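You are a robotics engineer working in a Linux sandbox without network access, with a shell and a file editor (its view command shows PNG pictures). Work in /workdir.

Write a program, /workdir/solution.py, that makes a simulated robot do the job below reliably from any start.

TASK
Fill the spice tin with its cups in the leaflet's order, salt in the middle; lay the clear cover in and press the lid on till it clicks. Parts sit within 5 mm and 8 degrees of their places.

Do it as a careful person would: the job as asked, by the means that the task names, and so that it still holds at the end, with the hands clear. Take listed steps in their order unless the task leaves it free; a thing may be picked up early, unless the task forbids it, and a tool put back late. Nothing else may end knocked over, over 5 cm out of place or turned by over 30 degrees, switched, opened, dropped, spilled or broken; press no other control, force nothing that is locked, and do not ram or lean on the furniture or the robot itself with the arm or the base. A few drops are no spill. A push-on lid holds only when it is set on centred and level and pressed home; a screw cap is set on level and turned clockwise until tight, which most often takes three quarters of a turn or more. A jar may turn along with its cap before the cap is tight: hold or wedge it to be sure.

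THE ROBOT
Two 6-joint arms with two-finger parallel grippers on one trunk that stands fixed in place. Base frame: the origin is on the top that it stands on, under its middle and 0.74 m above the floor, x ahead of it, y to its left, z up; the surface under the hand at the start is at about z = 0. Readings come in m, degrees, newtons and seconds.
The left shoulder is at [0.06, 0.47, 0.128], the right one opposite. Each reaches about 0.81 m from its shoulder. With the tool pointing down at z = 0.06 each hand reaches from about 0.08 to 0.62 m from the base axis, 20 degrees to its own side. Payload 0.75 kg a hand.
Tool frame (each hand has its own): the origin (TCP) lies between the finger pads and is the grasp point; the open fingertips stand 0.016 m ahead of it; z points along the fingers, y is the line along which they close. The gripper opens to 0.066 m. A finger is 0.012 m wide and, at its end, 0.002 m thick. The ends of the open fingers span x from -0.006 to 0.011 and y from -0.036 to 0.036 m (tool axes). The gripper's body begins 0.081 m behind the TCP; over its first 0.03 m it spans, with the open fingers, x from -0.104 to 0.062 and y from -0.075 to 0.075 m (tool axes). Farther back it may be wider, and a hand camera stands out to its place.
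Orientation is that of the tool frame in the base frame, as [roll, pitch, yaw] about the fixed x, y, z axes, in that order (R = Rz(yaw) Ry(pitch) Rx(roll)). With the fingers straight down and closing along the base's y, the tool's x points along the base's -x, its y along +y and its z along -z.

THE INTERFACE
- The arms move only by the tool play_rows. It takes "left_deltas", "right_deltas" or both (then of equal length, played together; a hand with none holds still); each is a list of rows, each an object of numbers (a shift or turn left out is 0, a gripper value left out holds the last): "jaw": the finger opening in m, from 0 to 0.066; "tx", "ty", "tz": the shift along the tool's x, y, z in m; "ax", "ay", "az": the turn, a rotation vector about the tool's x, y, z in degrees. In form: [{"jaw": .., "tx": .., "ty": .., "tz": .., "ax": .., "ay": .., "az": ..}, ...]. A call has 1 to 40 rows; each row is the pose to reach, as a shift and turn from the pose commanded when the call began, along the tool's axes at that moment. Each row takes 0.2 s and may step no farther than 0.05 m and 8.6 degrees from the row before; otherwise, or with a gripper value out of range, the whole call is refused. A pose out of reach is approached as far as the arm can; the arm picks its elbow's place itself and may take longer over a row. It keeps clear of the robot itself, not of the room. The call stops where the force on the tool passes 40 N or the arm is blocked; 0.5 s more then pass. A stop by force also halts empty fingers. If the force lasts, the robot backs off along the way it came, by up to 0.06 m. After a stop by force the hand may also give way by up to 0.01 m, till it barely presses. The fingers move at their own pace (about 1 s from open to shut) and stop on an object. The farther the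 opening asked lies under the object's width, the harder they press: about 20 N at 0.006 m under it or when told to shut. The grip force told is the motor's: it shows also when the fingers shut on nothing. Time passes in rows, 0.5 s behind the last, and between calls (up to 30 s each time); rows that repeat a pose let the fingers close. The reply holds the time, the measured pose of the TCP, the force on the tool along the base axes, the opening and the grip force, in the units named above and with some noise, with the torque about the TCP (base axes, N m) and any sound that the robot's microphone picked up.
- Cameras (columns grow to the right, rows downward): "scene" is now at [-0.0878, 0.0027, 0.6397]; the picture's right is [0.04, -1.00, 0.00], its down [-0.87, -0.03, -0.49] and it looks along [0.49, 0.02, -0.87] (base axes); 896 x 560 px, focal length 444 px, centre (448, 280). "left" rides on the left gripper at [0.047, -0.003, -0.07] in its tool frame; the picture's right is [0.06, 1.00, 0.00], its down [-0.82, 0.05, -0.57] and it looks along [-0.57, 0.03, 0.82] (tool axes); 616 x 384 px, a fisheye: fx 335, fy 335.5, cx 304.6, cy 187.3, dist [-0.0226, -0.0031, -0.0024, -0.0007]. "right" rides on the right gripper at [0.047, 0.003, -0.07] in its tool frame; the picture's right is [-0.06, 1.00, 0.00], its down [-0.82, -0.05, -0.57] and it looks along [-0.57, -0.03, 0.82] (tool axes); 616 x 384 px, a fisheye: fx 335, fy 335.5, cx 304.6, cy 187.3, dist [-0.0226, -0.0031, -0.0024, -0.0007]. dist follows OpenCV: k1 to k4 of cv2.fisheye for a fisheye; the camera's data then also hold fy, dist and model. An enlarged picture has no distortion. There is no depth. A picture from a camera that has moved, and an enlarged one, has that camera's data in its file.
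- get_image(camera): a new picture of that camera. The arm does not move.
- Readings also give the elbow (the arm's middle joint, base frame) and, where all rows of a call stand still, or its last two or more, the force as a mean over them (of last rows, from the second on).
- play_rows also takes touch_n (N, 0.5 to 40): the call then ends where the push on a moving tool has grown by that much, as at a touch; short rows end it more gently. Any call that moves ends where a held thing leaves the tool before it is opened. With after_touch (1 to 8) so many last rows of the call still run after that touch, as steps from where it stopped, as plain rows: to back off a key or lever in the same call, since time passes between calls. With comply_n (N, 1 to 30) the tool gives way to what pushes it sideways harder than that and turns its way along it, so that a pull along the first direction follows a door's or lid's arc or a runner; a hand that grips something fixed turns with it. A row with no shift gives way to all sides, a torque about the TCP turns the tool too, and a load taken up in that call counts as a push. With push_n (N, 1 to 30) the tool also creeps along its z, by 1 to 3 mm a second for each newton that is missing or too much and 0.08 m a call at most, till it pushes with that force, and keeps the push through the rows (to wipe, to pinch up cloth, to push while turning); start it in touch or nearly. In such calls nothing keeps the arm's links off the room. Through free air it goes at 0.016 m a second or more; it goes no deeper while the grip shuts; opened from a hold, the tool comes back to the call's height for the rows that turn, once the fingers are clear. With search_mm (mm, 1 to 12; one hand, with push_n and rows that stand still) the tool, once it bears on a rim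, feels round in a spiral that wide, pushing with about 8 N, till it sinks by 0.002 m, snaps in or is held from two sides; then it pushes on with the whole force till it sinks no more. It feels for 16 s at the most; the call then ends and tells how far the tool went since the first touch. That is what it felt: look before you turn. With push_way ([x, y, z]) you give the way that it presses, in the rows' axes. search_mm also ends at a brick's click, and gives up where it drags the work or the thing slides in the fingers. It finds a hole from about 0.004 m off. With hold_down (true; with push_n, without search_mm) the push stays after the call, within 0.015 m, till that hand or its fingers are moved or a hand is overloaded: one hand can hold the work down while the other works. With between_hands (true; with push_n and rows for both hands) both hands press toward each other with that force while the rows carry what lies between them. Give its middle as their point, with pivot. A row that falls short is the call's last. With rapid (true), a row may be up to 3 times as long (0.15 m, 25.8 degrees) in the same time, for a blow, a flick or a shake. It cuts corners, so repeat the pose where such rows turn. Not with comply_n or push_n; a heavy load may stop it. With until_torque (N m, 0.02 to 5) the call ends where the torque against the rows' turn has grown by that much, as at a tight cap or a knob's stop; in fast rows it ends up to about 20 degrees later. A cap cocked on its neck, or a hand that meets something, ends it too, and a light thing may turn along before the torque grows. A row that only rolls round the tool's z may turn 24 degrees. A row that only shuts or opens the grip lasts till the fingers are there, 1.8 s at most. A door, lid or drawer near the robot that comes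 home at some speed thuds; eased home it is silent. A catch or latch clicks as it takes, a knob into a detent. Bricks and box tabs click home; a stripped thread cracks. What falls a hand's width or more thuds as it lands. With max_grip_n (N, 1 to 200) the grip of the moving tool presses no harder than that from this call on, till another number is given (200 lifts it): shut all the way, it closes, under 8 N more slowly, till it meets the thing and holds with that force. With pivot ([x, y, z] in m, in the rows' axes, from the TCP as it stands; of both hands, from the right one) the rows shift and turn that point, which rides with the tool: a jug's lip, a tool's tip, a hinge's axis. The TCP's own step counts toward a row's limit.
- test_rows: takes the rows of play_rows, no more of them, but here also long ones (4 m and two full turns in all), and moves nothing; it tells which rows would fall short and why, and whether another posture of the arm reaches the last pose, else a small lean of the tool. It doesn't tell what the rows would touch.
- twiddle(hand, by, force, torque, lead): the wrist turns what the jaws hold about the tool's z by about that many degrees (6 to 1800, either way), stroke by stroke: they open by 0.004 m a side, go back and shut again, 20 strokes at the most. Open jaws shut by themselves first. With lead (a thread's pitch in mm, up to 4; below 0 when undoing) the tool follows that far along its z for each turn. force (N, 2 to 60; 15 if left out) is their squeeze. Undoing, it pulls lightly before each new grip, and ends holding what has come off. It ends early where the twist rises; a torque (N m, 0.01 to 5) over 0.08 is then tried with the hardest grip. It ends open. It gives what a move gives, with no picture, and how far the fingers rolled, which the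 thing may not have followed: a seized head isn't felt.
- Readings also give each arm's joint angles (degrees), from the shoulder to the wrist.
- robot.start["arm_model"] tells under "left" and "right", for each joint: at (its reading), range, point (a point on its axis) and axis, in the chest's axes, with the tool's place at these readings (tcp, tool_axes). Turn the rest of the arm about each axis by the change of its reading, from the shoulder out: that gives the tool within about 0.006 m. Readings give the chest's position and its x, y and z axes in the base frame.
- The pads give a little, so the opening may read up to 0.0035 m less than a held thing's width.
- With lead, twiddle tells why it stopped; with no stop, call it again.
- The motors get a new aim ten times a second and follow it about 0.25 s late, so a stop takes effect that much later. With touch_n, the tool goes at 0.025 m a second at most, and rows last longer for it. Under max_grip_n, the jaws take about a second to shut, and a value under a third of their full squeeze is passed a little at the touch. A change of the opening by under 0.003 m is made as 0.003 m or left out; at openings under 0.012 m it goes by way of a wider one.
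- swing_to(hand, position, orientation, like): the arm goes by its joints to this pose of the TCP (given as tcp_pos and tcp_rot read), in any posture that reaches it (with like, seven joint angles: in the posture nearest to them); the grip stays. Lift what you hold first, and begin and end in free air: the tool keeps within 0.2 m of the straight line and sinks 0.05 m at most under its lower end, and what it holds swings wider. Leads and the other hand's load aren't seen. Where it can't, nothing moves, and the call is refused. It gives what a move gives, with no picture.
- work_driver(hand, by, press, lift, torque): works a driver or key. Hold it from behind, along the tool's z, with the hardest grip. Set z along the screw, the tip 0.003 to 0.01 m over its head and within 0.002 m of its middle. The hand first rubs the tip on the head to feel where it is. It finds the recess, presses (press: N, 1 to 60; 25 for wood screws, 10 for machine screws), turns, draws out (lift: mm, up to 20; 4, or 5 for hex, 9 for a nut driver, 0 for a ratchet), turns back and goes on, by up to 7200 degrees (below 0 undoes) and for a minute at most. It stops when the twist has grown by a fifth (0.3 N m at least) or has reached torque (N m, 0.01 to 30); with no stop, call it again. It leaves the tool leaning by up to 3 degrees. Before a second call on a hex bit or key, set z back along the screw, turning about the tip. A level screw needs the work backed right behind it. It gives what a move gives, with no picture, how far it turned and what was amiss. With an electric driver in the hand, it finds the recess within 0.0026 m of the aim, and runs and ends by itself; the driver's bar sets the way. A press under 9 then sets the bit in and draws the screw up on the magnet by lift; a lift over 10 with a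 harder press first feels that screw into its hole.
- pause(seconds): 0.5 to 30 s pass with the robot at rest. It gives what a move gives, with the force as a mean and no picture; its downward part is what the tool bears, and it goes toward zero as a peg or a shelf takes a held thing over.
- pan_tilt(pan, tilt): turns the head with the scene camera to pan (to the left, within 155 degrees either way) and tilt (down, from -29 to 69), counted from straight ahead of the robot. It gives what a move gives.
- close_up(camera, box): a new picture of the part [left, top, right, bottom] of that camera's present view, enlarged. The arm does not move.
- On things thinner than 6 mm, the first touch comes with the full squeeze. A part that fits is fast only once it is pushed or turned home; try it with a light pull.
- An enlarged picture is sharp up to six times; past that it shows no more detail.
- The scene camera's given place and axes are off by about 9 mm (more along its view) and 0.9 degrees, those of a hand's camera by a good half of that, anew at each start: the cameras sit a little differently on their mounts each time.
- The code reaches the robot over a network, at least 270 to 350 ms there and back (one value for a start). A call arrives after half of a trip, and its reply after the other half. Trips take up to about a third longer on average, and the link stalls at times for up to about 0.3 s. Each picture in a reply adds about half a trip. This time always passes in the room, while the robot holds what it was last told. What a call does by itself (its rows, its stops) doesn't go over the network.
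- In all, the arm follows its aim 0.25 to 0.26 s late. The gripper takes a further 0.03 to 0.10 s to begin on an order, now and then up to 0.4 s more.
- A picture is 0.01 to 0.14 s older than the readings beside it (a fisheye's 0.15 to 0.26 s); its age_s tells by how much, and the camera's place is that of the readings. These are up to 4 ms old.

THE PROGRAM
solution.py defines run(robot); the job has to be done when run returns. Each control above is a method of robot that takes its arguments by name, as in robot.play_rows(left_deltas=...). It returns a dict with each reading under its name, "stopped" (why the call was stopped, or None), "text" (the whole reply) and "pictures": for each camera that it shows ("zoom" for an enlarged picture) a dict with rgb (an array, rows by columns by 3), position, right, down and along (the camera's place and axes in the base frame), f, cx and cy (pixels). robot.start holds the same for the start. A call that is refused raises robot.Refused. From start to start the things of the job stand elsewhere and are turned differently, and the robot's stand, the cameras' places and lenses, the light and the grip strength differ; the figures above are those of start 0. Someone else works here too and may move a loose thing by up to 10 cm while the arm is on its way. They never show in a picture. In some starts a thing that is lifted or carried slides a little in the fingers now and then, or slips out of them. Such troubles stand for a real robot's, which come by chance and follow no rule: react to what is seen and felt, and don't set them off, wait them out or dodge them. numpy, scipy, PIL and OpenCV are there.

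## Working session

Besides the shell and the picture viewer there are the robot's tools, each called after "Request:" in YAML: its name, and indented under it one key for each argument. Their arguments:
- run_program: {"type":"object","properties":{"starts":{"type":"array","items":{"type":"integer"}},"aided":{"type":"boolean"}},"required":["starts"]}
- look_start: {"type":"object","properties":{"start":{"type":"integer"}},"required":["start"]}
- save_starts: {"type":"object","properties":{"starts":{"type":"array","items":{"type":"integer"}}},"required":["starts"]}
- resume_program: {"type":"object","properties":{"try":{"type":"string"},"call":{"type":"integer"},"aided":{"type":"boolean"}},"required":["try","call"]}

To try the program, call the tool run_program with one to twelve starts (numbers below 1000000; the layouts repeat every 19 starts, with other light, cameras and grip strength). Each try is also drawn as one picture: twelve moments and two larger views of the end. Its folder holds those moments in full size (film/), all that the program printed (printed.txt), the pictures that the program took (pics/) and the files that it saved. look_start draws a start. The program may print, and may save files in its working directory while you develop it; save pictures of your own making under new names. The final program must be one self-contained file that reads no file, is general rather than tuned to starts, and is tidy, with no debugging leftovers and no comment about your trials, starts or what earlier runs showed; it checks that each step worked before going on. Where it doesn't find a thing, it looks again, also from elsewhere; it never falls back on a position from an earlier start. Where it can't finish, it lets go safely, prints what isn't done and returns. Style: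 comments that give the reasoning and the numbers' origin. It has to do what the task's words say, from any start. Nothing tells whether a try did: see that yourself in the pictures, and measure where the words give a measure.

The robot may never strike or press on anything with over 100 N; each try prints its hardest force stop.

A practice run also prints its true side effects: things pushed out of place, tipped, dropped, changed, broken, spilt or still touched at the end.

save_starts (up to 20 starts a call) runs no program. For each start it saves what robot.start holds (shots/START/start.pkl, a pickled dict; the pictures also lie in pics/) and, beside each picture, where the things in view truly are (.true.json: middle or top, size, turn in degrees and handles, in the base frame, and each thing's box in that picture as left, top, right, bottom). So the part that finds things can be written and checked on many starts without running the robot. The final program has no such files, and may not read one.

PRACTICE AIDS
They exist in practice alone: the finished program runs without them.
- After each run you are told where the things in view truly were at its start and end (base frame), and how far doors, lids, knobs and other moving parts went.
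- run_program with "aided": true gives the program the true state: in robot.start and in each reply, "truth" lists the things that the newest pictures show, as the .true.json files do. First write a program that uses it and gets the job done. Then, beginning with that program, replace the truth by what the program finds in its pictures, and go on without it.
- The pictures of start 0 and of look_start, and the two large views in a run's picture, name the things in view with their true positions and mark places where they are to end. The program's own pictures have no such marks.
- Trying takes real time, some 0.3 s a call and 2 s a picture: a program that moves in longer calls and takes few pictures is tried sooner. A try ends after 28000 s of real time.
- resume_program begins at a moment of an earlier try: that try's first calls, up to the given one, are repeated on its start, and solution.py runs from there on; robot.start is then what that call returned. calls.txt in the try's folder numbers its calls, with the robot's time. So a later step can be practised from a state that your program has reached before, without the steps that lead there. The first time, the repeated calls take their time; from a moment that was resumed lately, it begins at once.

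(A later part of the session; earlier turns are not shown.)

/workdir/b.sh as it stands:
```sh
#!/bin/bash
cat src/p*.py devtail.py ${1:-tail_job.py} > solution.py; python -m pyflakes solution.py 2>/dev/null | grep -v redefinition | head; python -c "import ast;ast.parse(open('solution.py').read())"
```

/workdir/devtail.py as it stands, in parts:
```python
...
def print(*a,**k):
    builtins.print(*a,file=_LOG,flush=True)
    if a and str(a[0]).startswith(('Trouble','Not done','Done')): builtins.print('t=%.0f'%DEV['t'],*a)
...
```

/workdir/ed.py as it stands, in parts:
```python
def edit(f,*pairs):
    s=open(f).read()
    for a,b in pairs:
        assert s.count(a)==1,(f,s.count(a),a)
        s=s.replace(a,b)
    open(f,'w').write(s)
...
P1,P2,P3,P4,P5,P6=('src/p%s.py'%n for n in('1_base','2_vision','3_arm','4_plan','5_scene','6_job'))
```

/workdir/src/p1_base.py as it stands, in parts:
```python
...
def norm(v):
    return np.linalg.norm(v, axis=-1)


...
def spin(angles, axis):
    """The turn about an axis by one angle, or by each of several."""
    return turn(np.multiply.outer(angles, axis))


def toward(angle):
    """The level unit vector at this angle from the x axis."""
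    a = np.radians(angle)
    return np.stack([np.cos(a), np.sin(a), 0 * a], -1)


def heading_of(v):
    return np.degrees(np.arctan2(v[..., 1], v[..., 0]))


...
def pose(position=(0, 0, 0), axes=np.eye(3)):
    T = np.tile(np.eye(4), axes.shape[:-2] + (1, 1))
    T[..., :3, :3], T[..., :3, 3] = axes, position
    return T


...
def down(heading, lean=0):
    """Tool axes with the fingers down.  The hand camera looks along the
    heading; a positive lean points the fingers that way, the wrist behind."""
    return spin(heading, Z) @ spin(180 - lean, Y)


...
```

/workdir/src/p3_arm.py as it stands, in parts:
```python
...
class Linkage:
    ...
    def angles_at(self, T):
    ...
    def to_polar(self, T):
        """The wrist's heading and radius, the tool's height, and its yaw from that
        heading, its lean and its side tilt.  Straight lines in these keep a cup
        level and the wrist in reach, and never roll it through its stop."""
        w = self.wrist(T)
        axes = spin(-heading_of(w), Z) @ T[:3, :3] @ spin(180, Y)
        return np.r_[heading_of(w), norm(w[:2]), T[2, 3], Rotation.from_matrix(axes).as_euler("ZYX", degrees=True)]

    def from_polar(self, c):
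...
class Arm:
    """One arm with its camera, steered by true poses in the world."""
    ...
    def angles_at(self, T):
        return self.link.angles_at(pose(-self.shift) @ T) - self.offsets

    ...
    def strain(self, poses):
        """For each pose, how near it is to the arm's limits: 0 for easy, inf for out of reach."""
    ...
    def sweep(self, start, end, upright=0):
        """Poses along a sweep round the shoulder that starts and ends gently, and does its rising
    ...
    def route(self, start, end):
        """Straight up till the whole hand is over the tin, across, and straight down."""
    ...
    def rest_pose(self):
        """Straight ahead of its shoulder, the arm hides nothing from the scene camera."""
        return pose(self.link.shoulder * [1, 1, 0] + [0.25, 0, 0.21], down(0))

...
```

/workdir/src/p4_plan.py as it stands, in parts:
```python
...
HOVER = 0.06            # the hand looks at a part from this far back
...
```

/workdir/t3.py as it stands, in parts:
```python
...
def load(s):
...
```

```bash
cd /workdir && ls runs/033_start82 runs/033_start82/film; ls runs/033_start82/pics | wc -l; cat runs/033_start82/printed.txt; head -c 1500 runs/033_start82/calls.txt; du -sh runs; df -h . | tail -1
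```

```text
runs/033_start82:
calls.txt
film
film.png
pics
printed.txt
solution.py

runs/033_start82/film:
00_0s.png
01_39s.png
02_84s.png
03_120s.png
04_166s.png
05_219s.png
06_259s.png
07_343s.png
08_465s.png
09_572s.png
10_657s.png
11_714s.png
260
Trouble: the right arm was stopped in row 4 (right hand): the held thing left the tool; the commanded pose is now the measured one
Trouble: the oregano cannot be put in as it is held
Trouble: the right arm was stopped in row 8 (right hand): the held thing left the tool; the commanded pose is now the measured one
Done: the cups, the cover and the lid are in their places.
1 1.7 s swing_to
2 4.1 s swing_to
3 5.5 s pan_tilt
4 5.8 s get_image
5 6.8 s close_up
6 9.7 s close_up
7 15.9 s play_rows
8 16.2 s get_image
9 19.6 s play_rows
10 19.9 s get_image
11 24.3 s play_rows
12 24.6 s get_image
13 31.5 s play_rows
14 31.8 s get_image
15 35.0 s play_rows
16 35.3 s get_image
17 38.9 s play_rows
18 39.1 s get_image
19 48.0 s play_rows
20 53.8 s play_rows
21 54.1 s get_image
22 57.7 s play_rows
23 58.0 s get_image
24 62.0 s play_rows
25 62.3 s get_image
26 69.0 s play_rows
27 69.3 s get_image
28 72.3 s play_rows
29 72.6 s get_image
30 76.5 s play_rows
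31 76.8 s get_image
32 83.8 s play_rows
33 84.1 s close_up
34 85.4 s close_up
35 86.6 s close_up
36 87.9 s close_up
37 89.1 s close_up
38 90.2 s close_up
39 91.6 s get_image
40 93.2 s play_rows
41 100.2 s play_rows
42 100.6 s get_image
43 102.5 s play_rows
44 102.8 s get_image
45 104.7 s play_rows
46 105.7 s play_rows
47 106.7 s play_rows
48 109.0 s play_rows
49 110.6 s play_rows
50 110.9 s get_image
51 113.6 s play_rows
52 117.5 s play_rows
53 117.8 s get_image
54 119.6 s play_rows
55 120.8 s play_rows
56 121.9 s play_rows
57 122.2 s get_image
58 123.7 s play_rows
59 124.9 s play_rows
60 126.1 s play_rows
61 127.1 s play_rows
62 128.1 s play_rows
63 130.2 s play_rows
64 131.8 s play_rows
65 133.0 s play_rows
66 139.8 s play_rows
67 140.1 s close_up
68 140.7 s close_up
69 145.9 s get_image
70 148.0 s play_rows
71 156.6 s play_rows
72 156.9 s get_image
73 158.7 s play_rows
74 159.0 s get_image
75 160.9 s pla11G	runs
/dev/vda        252G   13G   69G  16% /
```

View /workdir/runs/033_start82/film.png

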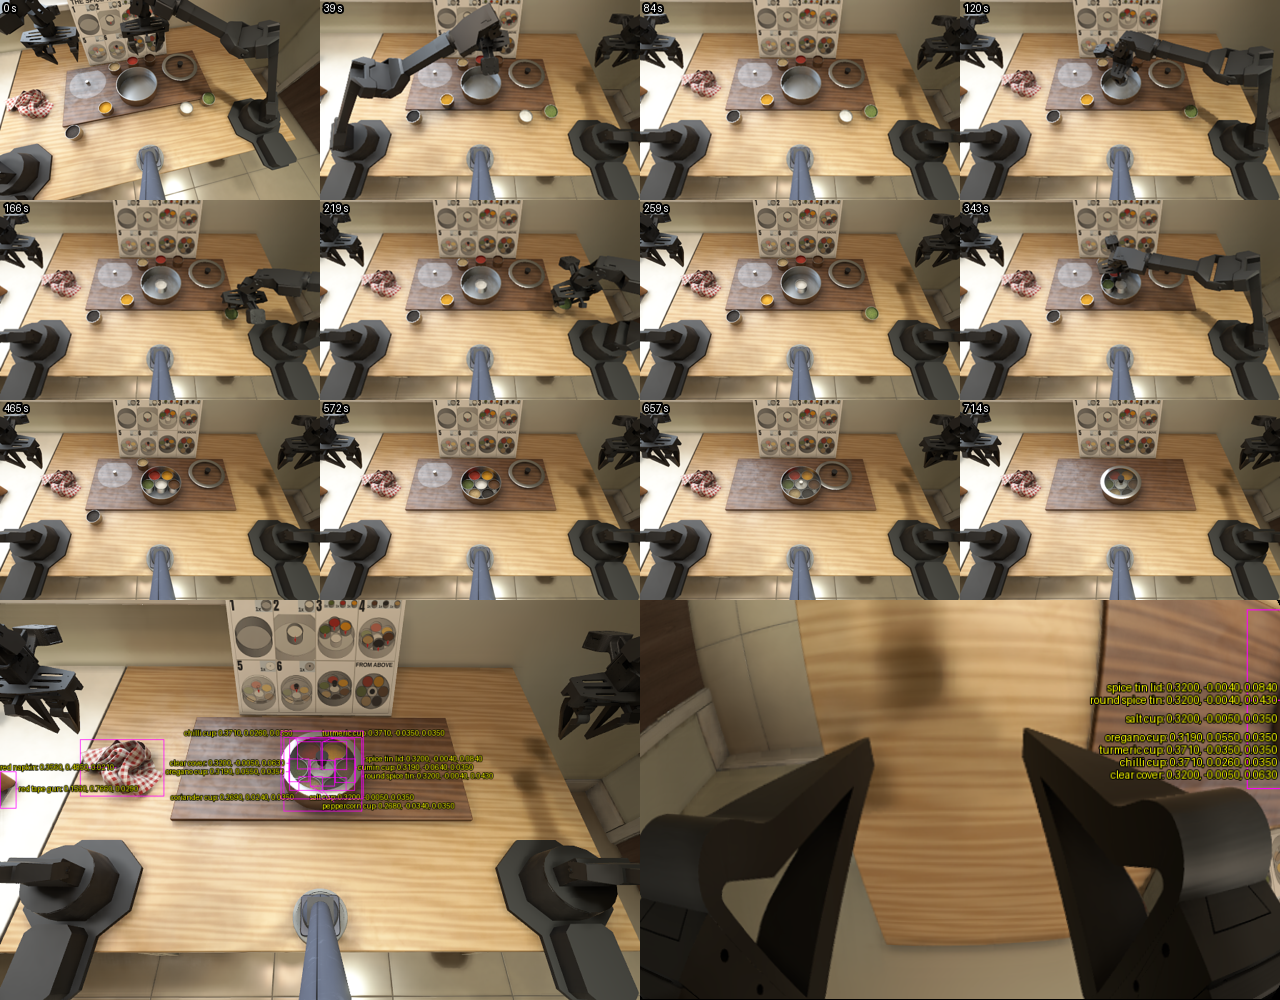

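```bash
cd /workdir && cat dev.py | head -60; cat ed.py; python - <<'E'
import pickle,numpy as np
np.set_printoptions(precision=1,suppress=True,linewidth=200)
D=pickle.load(open('runs/032_start76/dev.pkl','rb'))
for n,name,kw,rep in D['calls']:
    if n in (976,977,978,979,980,981,1052,1053,1054,1055,1056):
        print(n,name,{k:(len(v) if isinstance(v,list) else v) for k,v in kw.items()}, rep.get('left_joint angles'),rep.get('right_joint angles'), [l for l in rep['text'].split('\n') if 'joint' in l and 'end' in l])
E
```

```text
import json,glob,sys,time,pickle,os
from PIL import Image
for f in sorted(glob.glob('/workdir/src/p[0-9]*.py')): exec(compile(open(f).read(),f,'exec'))
from mont import mont
np.set_printoptions(precision=4,suppress=True,linewidth=200)
def loadpic(f):
    p=json.load(open(f.replace('.png','.json'))); p={k:(np.array(v) if isinstance(v,list) else v) for k,v in p.items()}
    p['rgb']=np.array(Image.open(f).convert('RGB')); return p
def truth_of(s):
    T={}
    for f in glob.glob(f'/workdir/shots/{s%19}/pics/*.true.json'):
        for t in json.load(open(f))['things']: T[t['name']]=t
    return T
def draw(view,outl,img=None,col=(0,255,0)):
    img=np.nan_to_num(view.image).astype(np.uint8) if img is None else img
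    for sg in (-1,1):
        for u in view.project(outl.points+sg*outl.half):
            if 0<=u[0]<img.shape[1]-1 and 0<=u[1]<img.shape[0]-1: img[int(round(u[1])),int(round(u[0]))]=col
    return img
def picfiles(run): return sorted((f for f in glob.glob(f'{run}/pics/*.png') if not os.path.basename(f).startswith('000')),key=lambda f:int(os.path.basename(f).split('_')[0]))
def picfile(run,tag):
    D=pickle.load(open(f'{run}/dev.pkl','rb')); fs=picfiles(run)
    tags=['%03d'%(c[0]+sum(d[1]=='pan_tilt' for d in D['calls'][:c[0]])) for c in D['calls'] if c[1] in('get_image','close_up')]
    return fs[tags.index(tag.split('_')[0])]
def replay(run,i,show=True):
    D=pickle.load(open(f'{run}/dev.pkl','rb')) if isinstance(run,str) else run
    F=D['fits'][i]; p=loadpic(picfile(run,F['tag'])); v=View(p,F['place'])
    m=np.unpackbits(F['mask'])[:v.image[...,0].size].reshape(v.image.shape[:2])>0
    raw=p['rgb'].copy(); raw[m]=raw[m]//2+[60,0,60]; v.image[m]=np.nan
    O=Outline(*F['outline']); img=draw(v,O,raw,(255,0,0)); img=draw(v,O.moved(F['motion']),img)
    return v,O,F,img
def fits(run,tag):
    D=pickle.load(open(f'{run}/dev.pkl','rb')); return [i for i,F in enumerate(D['fits']) if F['tag'].startswith(tag)]
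def show(run,tags,cols=2,scale=1.0):
    ims=[]
    for t in tags:
        img=None
        for i in fits(run,t):
            v,O,F,im=replay(run,i)
            img=im if img is None else draw(v,O.moved(F['motion']),img)
        ims.append(img if img is not None else picfile(run,t))
    mont(ims,'pics/a.png',cols,scale)
class Fake:
    """replays a run's scene pictures: close_up gives the recorded one with the nearest box"""
    Refused=KeyError
    def __init__(s,run,first=0,last=10**9):
        s.D=pickle.load(open(run+'/dev.pkl','rb')); s.start=pickle.load(open('/workdir/shots/0/start.pkl','rb'))
        fs=picfiles(run)
        cs=[c for c in s.D['calls'] if c[1] in('get_image','close_up')]
        s.recs=[(c,f) for c,f in zip(cs,fs) if first<=c[0]<=last and c[2]['camera']=='scene']
    def pan_tilt(s,**k): pass
    def get_image(s,camera): return dict(pictures={camera:loadpic([f for c,f in s.recs if c[1]=='get_image'][0])})
    def close_up(s,camera,box):
        c,f=min(((c,f) for c,f in s.recs if c[1]=='close_up'),key=lambda e:norm(np.subtract(e[0][2]['box'],box)))
        s.last=f; return dict(pictures=dict(zoom=loadpic(f)))
def true_part(T,n): return [v for k,v in T.items() if n in k and (n!='tin' or 'round' in k)][0]
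def drop_cases(pat='runs/024*'):
    out=[]
    for r in sorted(glob.glob(pat)):
        D=pickle.load(open(r+'/dev.pkl','rb'))

def edit(f,*pairs):
    s=open(f).read()
    for a,b in pairs:
        assert s.count(a)==1,(f,s.count(a),a)
        s=s.replace(a,b)
    open(f,'w').write(s)
def cut(f,a,b,new):
    s=open(f).read(); i=s.index(a); j=s.index(b,i) if b else len(s)
    open(f,'w').write(s[:i]+new+s[j:])
P1,P2,P3,P4,P5,P6=('src/p%s.py'%n for n in('1_base','2_vision','3_arm','4_plan','5_scene','6_job'))
976 play_rows {'left_deltas': 4} [43.9, 42.5, 0.0, 58.7, 17.8, 57.1, -99.1] [-0.4, -26.0, 0.0, 118.6, -0.3, 84.4, 0.2] []
977 play_rows {'left_deltas': 2} [43.0, 37.7, 0.0, 61.4, 17.8, 59.2, -99.4] [-0.4, -26.0, 0.0, 118.6, -0.3, 84.4, 0.2] []
978 play_rows {'left_deltas': 32} [0.8, -23.5, 0.0, 116.8, 0.3, 86.3, 0.2] [-0.4, -26.0, 0.0, 118.6, -0.3, 84.4, 0.2] []
979 play_rows {'right_deltas': 1} [0.8, -23.6, 0.0, 117.0, 0.3, 86.3, 0.2] [-0.4, -26.0, 0.0, 118.6, -0.3, 84.3, 0.2] []
980 play_rows {'right_deltas': 40} [0.7, -23.7, 0.0, 117.1, 0.3, 86.3, 0.2] [32.9, 12.4, 0.0, 101.1, 28.8, 20.6, -174.7] ['right hand out of reach, approached as far as the arm can: row 33 (row 33: joint 6 at its end (1 is at the shoulder); short by 0.01 m and 3.0 degrees)']
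981 swing_to {'hand': 'left', 'position': 3, 'like': 7, 'orientation': 3} [0.2, -20.6, 0.0, 115.4, -0.1, 86.1, 0.1] [32.9, 12.4, 0.0, 101.0, 28.8, 20.6, -174.7] []
1052 play_rows {'right_deltas': 2} [0.6, -24.3, 0.0, 117.5, 0.3, 86.6, 0.4] [42.9, 35.5, 0.0, 64.7, 18.1, 56.4, -98.4] []
1053 play_rows {'right_deltas': 32} [0.6, -24.4, 0.0, 117.5, 0.3, 86.7, 0.5] [0.1, -25.5, 0.0, 118.3, -0.7, 84.0, 0.2] []
1054 play_rows {'left_deltas': 1} [0.6, -24.4, 0.0, 117.5, 0.3, 86.7, 0.5] [0.1, -25.6, 0.0, 118.4, -0.7, 84.1, 0.2] []
1055 play_rows {'left_deltas': 40} [33.7, 20.4, 0.0, 86.2, 23.9, 39.4, -174.9] [0.0, -25.7, 0.0, 118.5, -0.7, 84.1, 0.2] ['left hand out of reach, approached as far as the arm can: row 35 (row 35: joint 6 at its end (1 is at the shoulder); short by 0.005 m and 2.0 degrees)']
1056 play_rows {'left_deltas': 4} [32.6, 16.7, 0.0, 87.5, 24.1, 41.4, -175.6] [0.0, -25.7, 0.0, 118.6, -0.7, 84.1, 0.3] []
```

```bash
cd /workdir && cat > t41.py <<'E'
from dev import *
class R: start=pickle.load(open('shots/0/start.pkl','rb')); Refused=KeyError
arm=Arm(R,'right'); arm.opening=0.066
rng=np.random.default_rng(0)
N=6000
pos=np.c_[rng.uniform(0.1,0.52,N),rng.uniform(-0.45,0.1,N),rng.uniform(0.03,0.14,N)]
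ax=np.array([spin(rng.uniform(0,60),toward(rng.uniform(0,360)))@down(rng.uniform(-180,180)) for _ in range(N)])
P=pose(pos,ax)
ok=np.isfinite(arm.strain(P))&np.isfinite(arm.strain(P@pose(-HOVER*Z)))
P=(P@pose(-HOVER*Z))[ok]; print(len(P))
def viol(r):
    a=arm.angles_at(np.array(r)); return abs(a[:,5]).max(),a[:,4].min(),a[:,4].max(),abs(np.diff(a[:,5])).max(),abs(np.diff(a[:,3])).max()
V=np.array([viol(arm.route(arm.rest_pose(),T)) for T in P[:700]])
print('roll>174',(V[:,0]>174).mean(),'pitch<8',(V[:,1]<8).mean(),'pitch>124',(V[:,2]>124).mean(),'jump',(V[:,3]>40).mean(),(V[:,4]>40).mean())
for k in np.nonzero(V[:,0]>174)[0][:20]: print(arm.angles_at(P[k]).round(0),arm.link.to_polar(P[k]).round(2),V[k].round(0), arm.strain(P[k][None]).round(1))
E
python t41.py
```

```text
3026
roll>174 0.012857142857142857 pitch<8 0.0014285714285714286 pitch>124 0.002857142857142857 jump 0.015714285714285715 0.0014285714285714286
[ -6.  89. 112.  30.  36. 160.] [ -5.54   0.28   0.16 173.46  33.86 -20.78] [177.  36.  89. 353.   5.] [1.]
[ 18.  98. 137.  92.  34. 128.] [ 17.99   0.19   0.14 143.73  22.79 -57.04] [178.  18.  87. 341.  17.] [1.2]
[  33.   86.  129.  -87.   39. -157.] [  32.53    0.24    0.12 -136.09   -4.93   56.23] [179.  28.  86. 351.  16.] [0.9]
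[  48.  101.  130.  -64.   48. -129.] [  48.09    0.2     0.16 -177.4    32.72   42.9 ] [174.  33.  88. 344.  12.] [0.7]
[ 30.  38.  63.  59.  66. 157.] [ 29.51   0.51   0.07 173.09   7.58 -53.36] [180.  45.  86. 356.   6.] [0.9]
[ 45.  83. 124.  69.  58. 145.] [ 44.68   0.26   0.12 168.82   3.53 -54.51] [178.  39.  86. 353.   7.] [0.7]
[  25.   76.  117.  -63.   41. -138.] [  25.16    0.3     0.09 -167.45   18.94   40.8 ] [177.  37.  87. 350.   8.] [0.6]
[ -9.  81. 108.  42.  55. 162.] [ -8.88   0.32   0.13 172.14  11.04 -34.96] [178.  49.  86. 354.   5.] [1.]
[ -2.  74. 119.  70.  51. 131.] [ -2.11   0.3    0.09 172.42  13.87 -49.58] [176.  38.  86. 351.   8.] [0.5]
```

```bash
cd /workdir && cat >> t41.py <<'E'
print('--- upright variant')
for k in np.nonzero((V[:,0]>174)|(V[:,3]>40))[0][:20]:
    out=[]
    for u in (0,1):
        out.append(np.round(viol(arm.sweep(arm.rest_pose(),P[k],u))))
    print(arm.link.to_polar(P[k]).round(2)[3:],out)
E
python t41.py | sed -n '/---/,$p'
```

```text
--- upright variant
[173.46  33.86 -20.78] [array([177.,  36.,  89., 353.,   5.]), array([178.,  36.,  88., 353.,   5.])]
[143.73  22.79 -57.04] [array([178.,  18.,  87., 341.,  17.]), array([175.,  28.,  87., 341.,  16.])]
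[-136.09   -4.93   56.23] [array([177.,  27.,  86., 347.,  17.]), array([175.,  35.,  86., 344.,  18.])]
[-177.4    32.72   42.9 ] [array([174.,  33.,  88., 344.,  12.]), array([173.,  45.,  87., 345.,  11.])]
[173.09   7.58 -53.36] [array([179.,  42.,  86., 354.,   6.]), array([177.,  59.,  86., 354.,   6.])]
[168.82   3.53 -54.51] [array([177.,  38.,  86., 353.,   7.]), array([178.,  52.,  86., 352.,   7.])]
[175.88  49.9  -28.4 ] [array([176.,  15.,  90., 344.,  14.]), array([177.,  22.,  88., 350.,  11.])]
[-167.45   18.94   40.8 ] [array([177.,  33.,  87., 347.,   9.]), array([174.,  39.,  87., 347.,  10.])]
[172.14  11.04 -34.96] [array([178.,  49.,  86., 354.,   5.]), array([179.,  54.,  86., 353.,   5.])]
[172.42  13.87 -49.58] [array([179.,  34.,  86., 348.,   9.]), array([174.,  45.,  86., 348.,   9.])]
[-165.87   53.95   22.73] [array([111.,   4.,  92., 136., 220.]), array([161.,   5.,  89., 293.,  71.])]
```

```bash
cd /workdir && python - <<'E'
from ed import *
edit(P3,('''        return np.r_[heading_of(w), norm(w[:2]), T[2, 3], Rotation.from_matrix(axes).as_euler("ZYX", degrees=True)]
''','''        yaw, lean, tilt = Rotation.from_matrix(axes).as_euler("ZYX", degrees=True)
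        yaw -= 360 * np.rint((yaw + self.angles_at(T)[5]) / 360)    # round the way that the wrist rolls
        return np.r_[heading_of(w), norm(w[:2]), T[2, 3], yaw, lean, tilt]
'''))
E
sed -i 's/P\[:700\]/P[:2000]/' t41.py; python t41.py
```

```text
3026
roll>174 0.0005 pitch<8 0.0005 pitch>124 0.0035 jump 0.001 0.0005
[ 44.  65. 113. 119.  25. 152.] [  43.54    0.33    0.07 -253.64  -15.43  -55.93] [180.  22. 106. 359.   5.] [1.]
--- upright variant
[-253.64  -15.43  -55.93] [array([180.,  25., 105., 358.,   7.]), array([180.,  25.,  88., 353.,  12.])]
[ 87.46   5.74 -59.56] [array([78., 14., 86., 29., 31.]), array([78.,  9., 86., 61., 64.])]
```

```bash
cd /workdir && cat tail_drop.py; (echo "SEED=5; MAXDROPS=5; PCUP=0.35; PBIG=0.5"; cat tail_drop.py) > /tmp/td.py; ./b.sh /tmp/td.py
```

```text
_tr=Arm.travel
RNG={}
def _travel(arm,T):
    rng=RNG['r']
    if arm.held is not None and DEV.get('drops',0)<MAXDROPS and norm((arm.pose-T)[:2,3])>0.05 and rng.random()<(PCUP if arm.held.shape is CUP else PBIG):
        DEV['drops']=DEV.get('drops',0)+1
        arm.trim=np.zeros(6); R=arm.route(arm.pose,T); k=int(len(R)*rng.uniform(0.35,1)); kind={CUP:'cup',LID:'lid',COVER:'cover'}[arm.held.shape]
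        f=arm.robot.play_rows
        def pr(**kw):
            key=arm.side+'_deltas'; rows=kw[key]
            for r in rows[min(max(k-2,0),len(rows)-1):]: r['jaw']=min(WIDE_OPEN,arm.opening+0.012)
            kw[key]=rows[:k+2]; return f(**kw)
        arm.robot.play_rows=pr
        try: arm.follow(R[:38])
        except Trouble: pass
        finally: del arm.robot.play_rows
        arm.aim=arm._likely_aim(); arm.play([arm.aim]*3,jaw=arm.opening+0.004 if arm.opening<0.06 else WIDE_OPEN); arm.held=None
        RNG['dropped']=True
        raise Trouble('test drop of %s %d'%(kind,DEV['drops']))
    _tr(arm,T)
Arm.travel=_travel
_sv=Scene.survey
def _survey(s):
    _sv(s)
    if RNG.pop('dropped',0):
        T=DEV['truth']; c=np.array(T['round spice tin']['centre']); o=[]
        for n,t in T.items():
            if ('cup' in n or 'cover' in n or 'lid' in n) and (t['tilt']>5 or t['centre'][2]>0.04 or norm((np.array(t['centre'])-c)[:2])<0.09 and 'cup' not in n):
                o.append('%s r%.0f z%.0f t%d'%(n[:9],1e3*norm((np.array(t['centre'])-c)[:2]),1e3*t['centre'][2],t['tilt']))
        builtins.print('    ',', '.join(o),'| unseen:',[n for n in [*SPICES,'lid','cover'] if n not in s.parts])
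Scene.survey=_survey
_run=run
def run(robot):
    RNG['r']=np.random.default_rng(int(abs(robot.start['left_tcp_pos'][0])*1e4)+SEED)
    dev_run(_run,robot)
```

Request:
run_program:
  starts: [84,85,86,87,88,89,90,91]
  aided: true

```text
start 84: the program ran to its end; ended at 1405 s after 665 calls; force stops 0; side effects: none; picture: runs/034_start84/film.png
truly, at the start (base frame, m): round spice tin middle [0.316, -0.058, 0.043], turned -90.0 degrees; salt cup middle [0.238, -0.335, 0.031], turned -77.0 degrees; turmeric cup middle [0.265, 0.114, 0.031], turned -107.0 degrees; chilli cup middle [0.473, -0.06, 0.031], turned -90.0 degrees; oregano cup middle [0.255, -0.21, 0.031], turned -90.0 degrees; coriander cup middle [0.474, 0.028, 0.031], turned -90.0 degrees; peppercorn cup middle [0.169, 0.096, 0.019], turned 32.0 degrees; cumin cup middle [0.473, -0.148, 0.031], turned -90.0 degrees; clear cover middle [0.411, 0.173, 0.021], turned -90.0 degrees; spice tin lid middle [0.435, -0.387, 0.028], turned -97.0 degrees; dark wooden board middle [0.361, -0.059, 0.006], turned -90.0 degrees; spice tin leaflet middle [0.625, -0.055, 0.133], turned -90.0 degrees; red napkin middle [0.356, 0.435, 0.021], its own corners [[0.315, 0.455, 0.001], [0.341, 0.335, 0.003], [0.331, 0.495, 0.03], [0.366, 0.523, 0.001]], 20% lying open
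truly, at the end (base frame, m): round spice tin middle [0.316, -0.059, 0.043], turned -91.0 degrees; salt cup middle [0.316, -0.059, 0.035], turned -107.0 degrees; turmeric cup middle [0.366, -0.092, 0.035], turned -128.0 degrees; chilli cup middle [0.367, -0.031, 0.035], turned -69.0 degrees; oregano cup middle [0.316, -0.001, 0.035], turned -11.0 degrees; coriander cup middle [0.265, -0.029, 0.035], turned -12.0 degrees; peppercorn cup middle [0.265, -0.089, 0.035], turned 82.0 degrees; cumin cup middle [0.314, -0.119, 0.035], turned -142.0 degrees; clear cover middle [0.316, -0.059, 0.063], turned -65.0 degrees; spice tin lid middle [0.316, -0.059, 0.084], turned 18.0 degrees; red napkin middle [0.356, 0.435, 0.021], its own corners [[0.315, 0.455, 0.001], [0.341, 0.335, 0.003], [0.331, 0.495, 0.03], [0.366, 0.523, 0.001]], 20% lying open; red tape gun middle [0.159, 0.716, 0.029], turned 10.0 degrees
truly, parts that move: brown carton right bottom flap turns from 90 (shut) to 0 (open) degrees: -0 at the start, -0 to -0 on the way, -0 at the end; brown carton back bottom flap turns from 90 (shut) to 0 (open) degrees: 0 at the start, 0 to 0 on the way, 0 at the end; brown carton back wall turns from 90 (shut) to 0 (open) degrees: 178 at the start, 178 to 178 on the way, 178 at the end; brown carton right wall turns from 90 (shut) to 0 (open) degrees: 2 at the start, 2 to 2 on the way, 2 at the end; brown carton right top flap turns from 90 (shut) to 0 (open) degrees: -0 at the start, -0 to -0 on the way, -0 at the end
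t=198 Trouble: test drop of cup 1
     chilli cu r110 z40 t88, spice tin r350 z28 t8 | unseen: ['chilli']
t=321 Trouble: no hand can move the chilli
t=610 Trouble: test drop of cup 2
     chilli cu r184 z40 t88, spice tin r350 z28 t8 | unseen: ['chilli']
t=854 Trouble: the turmeric is not where it was
t=1156 Trouble: test drop of lid 3
     clear cov r0 z63 t0, spice tin r44 z91 t8 | unseen: ['chilli', 'lid', 'cover']
t=1267 Trouble: test drop of lid 4
     clear cov r0 z63 t0, spice tin r9 z89 t10 | unseen: ['chilli', 'lid', 'cover']
t=1404 Done: the cups, the cover and the lid are in their places.

start 85: the program ran to its end; ended at 1113 s after 583 calls; force stops 0; side effects: none; picture: runs/034_start85/film.png
truly, at the start (base frame, m): round spice tin middle [0.32, -0.055, 0.043], turned -90.0 degrees; salt cup middle [0.213, -0.355, 0.031], turned -86.0 degrees; turmeric cup middle [0.237, 0.246, 0.031], turned 12.0 degrees; chilli cup middle [0.477, -0.055, 0.031], turned -90.0 degrees; oregano cup middle [0.161, -0.137, 0.019], turned 90.0 degrees; coriander cup middle [0.477, 0.033, 0.031], turned -90.0 degrees; peppercorn cup middle [0.161, 0.094, 0.019], turned 178.0 degrees; cumin cup middle [0.477, -0.143, 0.031], turned -90.0 degrees; clear cover middle [0.413, 0.177, 0.021], turned -90.0 degrees; spice tin lid middle [0.413, -0.287, 0.029], turned -90.0 degrees; dark wooden board middle [0.365, -0.055, 0.006], turned -90.0 degrees; red napkin middle [0.356, 0.435, 0.021], its own corners [[0.315, 0.456, 0.001], [0.341, 0.335, 0.003], [0.331, 0.495, 0.03], [0.366, 0.523, 0.001]], 20% lying open; spice tin leaflet middle [0.625, -0.055, 0.133], turned -90.0 degrees
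truly, at the end (base frame, m): round spice tin middle [0.32, -0.055, 0.043], turned -90.0 degrees; salt cup middle [0.321, -0.054, 0.035], turned -78.0 degrees; turmeric cup middle [0.369, -0.083, 0.035], turned 42.0 degrees; chilli cup middle [0.371, -0.025, 0.035], turned -150.0 degrees; oregano cup middle [0.32, 0.005, 0.035], turned -39.0 degrees; coriander cup middle [0.269, -0.025, 0.035], turned -11.0 degrees; peppercorn cup middle [0.268, -0.084, 0.035], turned -132.0 degrees; cumin cup middle [0.318, -0.114, 0.035], turned -25.0 degrees; clear cover middle [0.32, -0.055, 0.063], turned -60.0 degrees; spice tin lid middle [0.32, -0.055, 0.084], turned -55.0 degrees; red napkin middle [0.356, 0.435, 0.021], its own corners [[0.315, 0.456, 0.001], [0.341, 0.335, 0.003], [0.331, 0.495, 0.03], [0.366, 0.523, 0.001]], 20% lying open; red tape gun middle [0.159, 0.716, 0.029], turned 10.0 degrees
t=102 Trouble: test drop of cup 1
      | unseen: []
t=197 Trouble: test drop of cup 2
      | unseen: []
t=247 Trouble: test drop of cup 3
      | unseen: []
t=454 Trouble: test drop of cup 4
     cumin cup r54 z44 t89 | unseen: ['cumin']
t=585 Trouble: the cumin is not where it was
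t=841 Trouble: the cumin is not where it was
t=1112 Done: the cups, the cover and the lid are in their places.

start 86: the program ran to its end; ended at 1041 s after 569 calls; force stops 0; side effects: none; picture: runs/034_start86/film.png
truly, at the start (base frame, m): round spice tin middle [0.315, -0.027, 0.043], turned 81.0 degrees; salt cup middle [0.264, -0.316, 0.031], turned -102.0 degrees; turmeric cup middle [0.274, 0.264, 0.031], turned -17.0 degrees; chilli cup middle [0.477, -0.055, 0.031], turned -90.0 degrees; oregano cup middle [0.179, -0.226, 0.019], turned 129.0 degrees; coriander cup middle [0.477, 0.033, 0.031], turned -90.0 degrees; peppercorn cup middle [0.186, 0.177, 0.025], turned 94.0 degrees; cumin cup middle [0.477, -0.143, 0.031], turned -90.0 degrees; clear cover middle [0.413, 0.177, 0.021], turned -90.0 degrees; spice tin lid middle [0.413, -0.287, 0.029], turned -90.0 degrees; dark wooden board middle [0.365, -0.055, 0.006], turned -90.0 degrees; spice tin leaflet middle [0.625, -0.055, 0.133], turned -90.0 degrees; red napkin middle [0.356, 0.435, 0.021], its own corners [[0.315, 0.456, 0.001], [0.341, 0.335, 0.003], [0.331, 0.495, 0.03], [0.366, 0.523, 0.001]], 20% lying open
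truly, at the end (base frame, m): round spice tin middle [0.317, -0.024, 0.043], turned 80.0 degrees; salt cup middle [0.316, -0.022, 0.035], turned 10.0 degrees; turmeric cup middle [0.367, -0.055, 0.035], turned 11.0 degrees; chilli cup middle [0.369, 0.004, 0.035], turned -94.0 degrees; oregano cup middle [0.316, 0.036, 0.035], turned -167.0 degrees; coriander cup middle [0.264, 0.004, 0.035], turned -29.0 degrees; peppercorn cup middle [0.266, -0.056, 0.035], turned -174.0 degrees; cumin cup middle [0.316, -0.083, 0.035], turned -155.0 degrees; clear cover middle [0.316, -0.023, 0.063], turned 145.0 degrees; spice tin lid middle [0.317, -0.024, 0.084], turned -25.0 degrees; red napkin middle [0.356, 0.435, 0.021], its own corners [[0.315, 0.456, 0.001], [0.341, 0.335, 0.003], [0.331, 0.495, 0.03], [0.366, 0.523, 0.001]], 20% lying open; red tape gun middle [0.159, 0.716, 0.029], turned 10.0 degrees
t=116 Trouble: test drop of cup 1
     peppercor r241 z25 t15 | unseen: []
t=276 Trouble: test drop of cup 2
     peppercor r241 z25 t15 | unseen: []
t=330 Trouble: test drop of cup 3
     peppercor r241 z25 t15 | unseen: ['chilli']
t=652 Trouble: test drop of cup 4
      | unseen: []
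t=768 Trouble: test drop of cup 5
     coriander r19 z73 t0 | unseen: ['turmeric']
t=969 Trouble: the right arm was stopped in row 7 (right hand): the held thing left the tool; the commanded pose is now the measured one
t=1040 Done: the cups, the cover and the lid are in their places.

start 87: the program ran to its end; ended at 1522 s after 722 calls; force stops 0; side effects: none; picture: runs/034_start87/film.png
truly, at the start (base frame, m): round spice tin middle [0.267, 0.043, 0.043], turned -90.0 degrees; salt cup middle [0.201, -0.288, 0.031], turned 92.0 degrees; turmeric cup middle [0.205, 0.317, 0.031], turned 105.0 degrees; chilli cup middle [0.406, 0.051, 0.031], turned 87.0 degrees; oregano cup middle [0.149, -0.118, 0.029], turned 74.0 degrees; coriander cup middle [0.424, 0.132, 0.031], turned -90.0 degrees; peppercorn cup middle [0.219, 0.211, 0.031], turned 115.0 degrees; cumin cup middle [0.425, -0.044, 0.031], turned -90.0 degrees; clear cover middle [0.36, 0.275, 0.021], turned -90.0 degrees; spice tin lid middle [0.361, -0.189, 0.029], turned -90.0 degrees; red napkin middle [0.306, 0.535, 0.021], its own corners [[0.265, 0.555, 0.001], [0.291, 0.435, 0.003], [0.281, 0.595, 0.03], [0.316, 0.623, 0.001]], 20% lying open
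truly, at the end (base frame, m): round spice tin middle [0.268, 0.045, 0.043], turned -90.0 degrees; salt cup middle [0.265, 0.045, 0.035], turned 30.0 degrees; turmeric cup middle [0.319, 0.015, 0.035], turned 21.0 degrees; chilli cup middle [0.32, 0.073, 0.035], turned 122.0 degrees; oregano cup middle [0.269, 0.103, 0.035], turned 7.0 degrees; coriander cup middle [0.216, 0.074, 0.035], turned -30.0 degrees; peppercorn cup middle [0.217, 0.015, 0.035], turned -80.0 degrees; cumin cup middle [0.268, -0.015, 0.035], turned -125.0 degrees; clear cover middle [0.268, 0.044, 0.063], turned -76.0 degrees; spice tin lid middle [0.268, 0.045, 0.084], turned 61.0 degrees; red napkin middle [0.306, 0.535, 0.021], its own corners [[0.265, 0.555, 0.001], [0.291, 0.435, 0.003], [0.281, 0.595, 0.03], [0.316, 0.623, 0.001]], 20% lying open; red tape gun middle [0.109, 0.816, 0.029], turned 10.0 degrees
t=116 Trouble: test drop of cup 1
     oregano c r200 z29 t27 | unseen: []
t=441 Trouble: the left arm was stopped in row 6 (left hand): the held thing left the tool; the commanded pose is now the measured one
t=493 Trouble: test drop of cup 2
     peppercor r64 z44 t88 | unseen: ['peppercorn']
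t=800 Trouble: the left arm was stopped in row 7 (left hand): the held thing left the tool; the commanded pose is now the measured one
t=961 Trouble: the left arm was stopped in row 4 (left hand): the held thing left the tool; the commanded pose is now the measured one
t=1118 Trouble: test drop of cover 3
     clear cov r84 z83 t0 | unseen: ['oregano', 'chilli', 'cover']
t=1225 Trouble: test drop of cover 4
     clear cov r37 z83 t0 | unseen: ['chilli', 'cover']
t=1382 Trouble: test drop of lid 5
     clear cov r1 z63 t0, spice tin r179 z55 t19 | unseen: ['lid', 'cover']
t=1521 Done: the cups, the cover and the lid are in their places.

start 88: the program ran to its end; ended at 977 s after 540 calls; force stops 0; side effects: none; picture: runs/034_start88/film.png
truly, at the start (base frame, m): round spice tin middle [0.32, -0.055, 0.043], turned -90.0 degrees; salt cup middle [0.234, -0.372, 0.031], turned 15.0 degrees; turmeric cup middle [0.259, 0.255, 0.031], turned 121.0 degrees; chilli cup middle [0.477, -0.055, 0.031], turned -90.0 degrees; oregano cup middle [0.161, -0.121, 0.019], turned -155.0 degrees; coriander cup middle [0.477, 0.033, 0.031], turned -90.0 degrees; peppercorn cup middle [0.174, 0.035, 0.019], turned -165.0 degrees; cumin cup middle [0.477, -0.143, 0.031], turned -90.0 degrees; clear cover middle [0.413, 0.177, 0.021], turned -90.0 degrees; spice tin lid middle [0.413, -0.287, 0.029], turned -90.0 degrees; dark wooden board middle [0.365, -0.055, 0.006], turned -90.0 degrees; spice tin leaflet middle [0.625, -0.055, 0.133], turned -90.0 degrees; red napkin middle [0.356, 0.435, 0.021], its own corners [[0.315, 0.455, 0.001], [0.341, 0.335, 0.003], [0.331, 0.495, 0.03], [0.366, 0.523, 0.001]], 20% lying open
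truly, at the end (base frame, m): round spice tin middle [0.321, -0.054, 0.043], turned -90.0 degrees; salt cup middle [0.321, -0.055, 0.035], turned 79.0 degrees; turmeric cup middle [0.372, -0.085, 0.035], turned 81.0 degrees; chilli cup middle [0.372, -0.025, 0.035], turned -149.0 degrees; oregano cup middle [0.32, 0.003, 0.035], turned 160.0 degrees; coriander cup middle [0.268, -0.025, 0.035], turned -75.0 degrees; peppercorn cup middle [0.269, -0.085, 0.035], turned 104.0 degrees; cumin cup middle [0.319, -0.114, 0.035], turned -153.0 degrees; clear cover middle [0.321, -0.055, 0.063], turned -150.0 degrees; spice tin lid middle [0.321, -0.054, 0.084], turned -20.0 degrees; red napkin middle [0.356, 0.435, 0.021], its own corners [[0.315, 0.455, 0.001], [0.341, 0.335, 0.003], [0.331, 0.495, 0.03], [0.366, 0.523, 0.001]], 20% lying open; red tape gun middle [0.159, 0.716, 0.029], turned 10.0 degrees
t=101 Trouble: test drop of cup 1
      | unseen: []
t=245 Trouble: the right arm was stopped in row 4 (right hand): the held thing left the tool; the commanded pose is now the measured one
t=291 Trouble: test drop of cup 2
      | unseen: []
t=509 Trouble: test drop of cup 3
     peppercor r229 z28 t88 | unseen: ['peppercorn']
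t=705 Trouble: test drop of cup 4
      | unseen: []
t=761 Trouble: test drop of cup 5
      | unseen: []
t=977 Done: the cups, the cover and the lid are in their places.

start 89: the program ran to its end; ended at 1311 s after 623 calls; force stops 0; side effects: none; picture: runs/034_start89/film.png
truly, at the start (base frame, m): round spice tin middle [0.27, -0.005, 0.043], turned -90.0 degrees; salt cup middle [0.187, -0.337, 0.031], turned -106.0 degrees; turmeric cup middle [0.201, 0.346, 0.028], turned -89.0 degrees; chilli cup middle [0.427, -0.005, 0.031], turned -90.0 degrees; oregano cup middle [0.145, -0.209, 0.027], turned 122.0 degrees; coriander cup middle [0.427, 0.083, 0.031], turned -90.0 degrees; peppercorn cup middle [0.189, 0.195, 0.031], turned -46.0 degrees; cumin cup middle [0.427, -0.093, 0.031], turned -90.0 degrees; clear cover middle [0.363, 0.227, 0.021], turned -90.0 degrees; spice tin lid middle [0.363, -0.237, 0.029], turned -90.0 degrees; red napkin middle [0.306, 0.485, 0.021], its own corners [[0.265, 0.505, 0.001], [0.291, 0.385, 0.003], [0.281, 0.545, 0.03], [0.316, 0.573, 0.001]], 20% lying open; dark wooden board middle [0.315, -0.005, 0.006], turned -90.0 degrees; spice tin leaflet middle [0.575, -0.005, 0.133], turned -90.0 degrees
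truly, at the end (base frame, m): round spice tin middle [0.27, -0.005, 0.043], turned -90.0 degrees; salt cup middle [0.268, -0.004, 0.035], turned 27.0 degrees; turmeric cup middle [0.32, -0.034, 0.035], turned -142.0 degrees; chilli cup middle [0.321, 0.025, 0.035], turned -154.0 degrees; oregano cup middle [0.269, 0.055, 0.035], turned 58.0 degrees; coriander cup middle [0.219, 0.025, 0.035], turned 11.0 degrees; peppercorn cup middle [0.218, -0.033, 0.035], turned -178.0 degrees; cumin cup middle [0.268, -0.065, 0.035], turned -141.0 degrees; clear cover middle [0.271, -0.004, 0.063], turned 0.0 degrees; spice tin lid middle [0.27, -0.005, 0.084], turned 49.0 degrees; red napkin middle [0.306, 0.485, 0.021], its own corners [[0.265, 0.505, 0.001], [0.291, 0.385, 0.003], [0.281, 0.545, 0.03], [0.316, 0.573, 0.001]], 20% lying open; red tape gun middle [0.109, 0.766, 0.029], turned 10.0 degrees
t=115 Trouble: test drop of cup 1
     salt cup r58 z44 t88, turmeric  r358 z28 t24, oregano c r239 z27 t20 | unseen: ['salt']
t=691 Trouble: the left arm was stopped in row 4 (left hand): the held thing left the tool; the commanded pose is now the measured one
t=692 Trouble: the left arm was stopped in row 1 (left hand): the held thing left the tool; the commanded pose is now the measured one
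t=746 Trouble: test drop of cup 2
     turmeric  r61 z44 t90 | unseen: ['turmeric']
t=1050 Trouble: test drop of cup 3
      | unseen: []
t=1084 Trouble: the peppercorn is not where it was
t=1310 Done: the cups, the cover and the lid are in their places.

start 90: the program ran to its end; ended at 1658 s after 564 calls; force stops 0; side effects: none; picture: runs/034_start90/film.png
truly, at the start (base frame, m): round spice tin middle [0.32, -0.055, 0.043], turned -90.0 degrees; salt cup middle [0.264, -0.359, 0.031], turned 82.0 degrees; turmeric cup middle [0.176, 0.109, 0.019], turned -6.0 degrees; chilli cup middle [0.477, -0.055, 0.031], turned -90.0 degrees; oregano cup middle [0.223, -0.203, 0.031], turned -14.0 degrees; coriander cup middle [0.477, 0.033, 0.031], turned -90.0 degrees; peppercorn cup middle [0.258, 0.16, 0.031], turned -12.0 degrees; cumin cup middle [0.477, -0.143, 0.031], turned -90.0 degrees; clear cover middle [0.413, 0.177, 0.021], turned -90.0 degrees; spice tin lid middle [0.413, -0.287, 0.029], turned -90.0 degrees; dark wooden board middle [0.365, -0.055, 0.006], turned -90.0 degrees; red napkin middle [0.356, 0.435, 0.021], its own corners [[0.315, 0.455, 0.001], [0.341, 0.335, 0.003], [0.331, 0.495, 0.03], [0.366, 0.523, 0.001]], 20% lying open; spice tin leaflet middle [0.629, -0.083, 0.133], turned -90.0 degrees
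truly, at the end (base frame, m): round spice tin middle [0.32, -0.055, 0.043], turned -90.0 degrees; salt cup middle [0.319, -0.055, 0.035], turned 78.0 degrees; turmeric cup middle [0.176, 0.109, 0.019], turned -6.0 degrees; chilli cup middle [0.369, -0.056, 0.044], turned 112.0 degrees; oregano cup middle [0.319, 0.004, 0.035], turned 29.0 degrees; coriander cup middle [0.477, 0.033, 0.031], turned -90.0 degrees; peppercorn cup middle [0.258, 0.16, 0.031], turned -12.0 degrees; cumin cup middle [0.477, -0.143, 0.031], turned -90.0 degrees; clear cover middle [0.413, 0.177, 0.021], turned -90.0 degrees; spice tin lid middle [0.413, -0.287, 0.029], turned -90.0 degrees; red napkin middle [0.356, 0.435, 0.021], its own corners [[0.315, 0.455, 0.001], [0.341, 0.335, 0.003], [0.331, 0.495, 0.03], [0.366, 0.523, 0.001]], 20% lying open; red tape gun middle [0.159, 0.716, 0.029], turned 10.0 degrees
t=156 Trouble: test drop of cup 1
     oregano c r53 z48 t52 | unseen: ['oregano']
t=272 Trouble: test drop of cup 2
      | unseen: []
t=406 Trouble: test drop of cup 3
     chilli cu r49 z44 t88 | unseen: ['chilli']
t=651 Trouble: no hand can move the chilli
t=800 Trouble: no hand can move the chilli
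t=1102 Trouble: no hand can move the chilli
t=1398 Trouble: no hand can move the chilli
t=1648 Trouble: no hand can move the chilli
t=1658 Not done: filling the tin, laying the cover in, pressing the lid on

start 91: the program ran to its end; ended at 883 s after 482 calls; force stops 0; side effects: none; picture: runs/034_start91/film.png
truly, at the start (base frame, m): round spice tin middle [0.316, -0.06, 0.043], turned -91.0 degrees; salt cup middle [0.21, -0.385, 0.031], turned -7.0 degrees; turmeric cup middle [0.193, 0.265, 0.027], turned -90.0 degrees; chilli cup middle [0.473, -0.061, 0.031], turned -91.0 degrees; oregano cup middle [0.245, -0.215, 0.031], turned -145.0 degrees; coriander cup middle [0.462, 0.025, 0.031], turned 171.0 degrees; peppercorn cup middle [0.228, 0.111, 0.031], turned 24.0 degrees; cumin cup middle [0.472, -0.149, 0.031], turned -91.0 degrees; clear cover middle [0.411, 0.171, 0.021], turned -91.0 degrees; spice tin lid middle [0.406, -0.293, 0.029], turned -91.0 degrees; dark wooden board middle [0.361, -0.06, 0.006], turned -91.0 degrees; spice tin leaflet middle [0.631, -0.068, 0.133], turned -91.0 degrees; red napkin middle [0.356, 0.435, 0.021], its own corners [[0.315, 0.456, 0.001], [0.341, 0.335, 0.003], [0.331, 0.495, 0.03], [0.366, 0.523, 0.001]], 20% lying open
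truly, at the end (base frame, m): round spice tin middle [0.316, -0.06, 0.043], turned -91.0 degrees; salt cup middle [0.316, -0.06, 0.035], turned -43.0 degrees; turmeric cup middle [0.366, -0.091, 0.035], turned 60.0 degrees; chilli cup middle [0.368, -0.031, 0.035], turned -151.0 degrees; oregano cup middle [0.315, -0.001, 0.035], turned -65.0 degrees; coriander cup middle [0.264, -0.03, 0.035], turned -119.0 degrees; peppercorn cup middle [0.264, -0.089, 0.035], turned 104.0 degrees; cumin cup middle [0.314, -0.119, 0.035], turned -130.0 degrees; clear cover middle [0.316, -0.061, 0.063], turned -149.0 degrees; spice tin lid middle [0.316, -0.06, 0.084], turned -56.0 degrees; red napkin middle [0.356, 0.435, 0.021], its own corners [[0.315, 0.456, 0.001], [0.341, 0.335, 0.003], [0.331, 0.495, 0.03], [0.366, 0.523, 0.001]], 20% lying open; red tape gun middle [0.159, 0.716, 0.029], turned 10.0 degrees; dark wooden board middle [0.361, -0.06, 0.006], turned -91.0 degrees
t=236 Trouble: the turmeric is not where it was
t=348 Trouble: test drop of cup 1
     cumin cup r129 z40 t88 | unseen: ['cumin']
t=658 Trouble: the left arm was stopped in row 7 (left hand): the held thing left the tool; the commanded pose is now the measured one
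t=705 Trouble: test drop of cover 2
     clear cov r88 z83 t0 | unseen: ['chilli']
t=882 Done: the cups, the cover and the lid are in their places.
```

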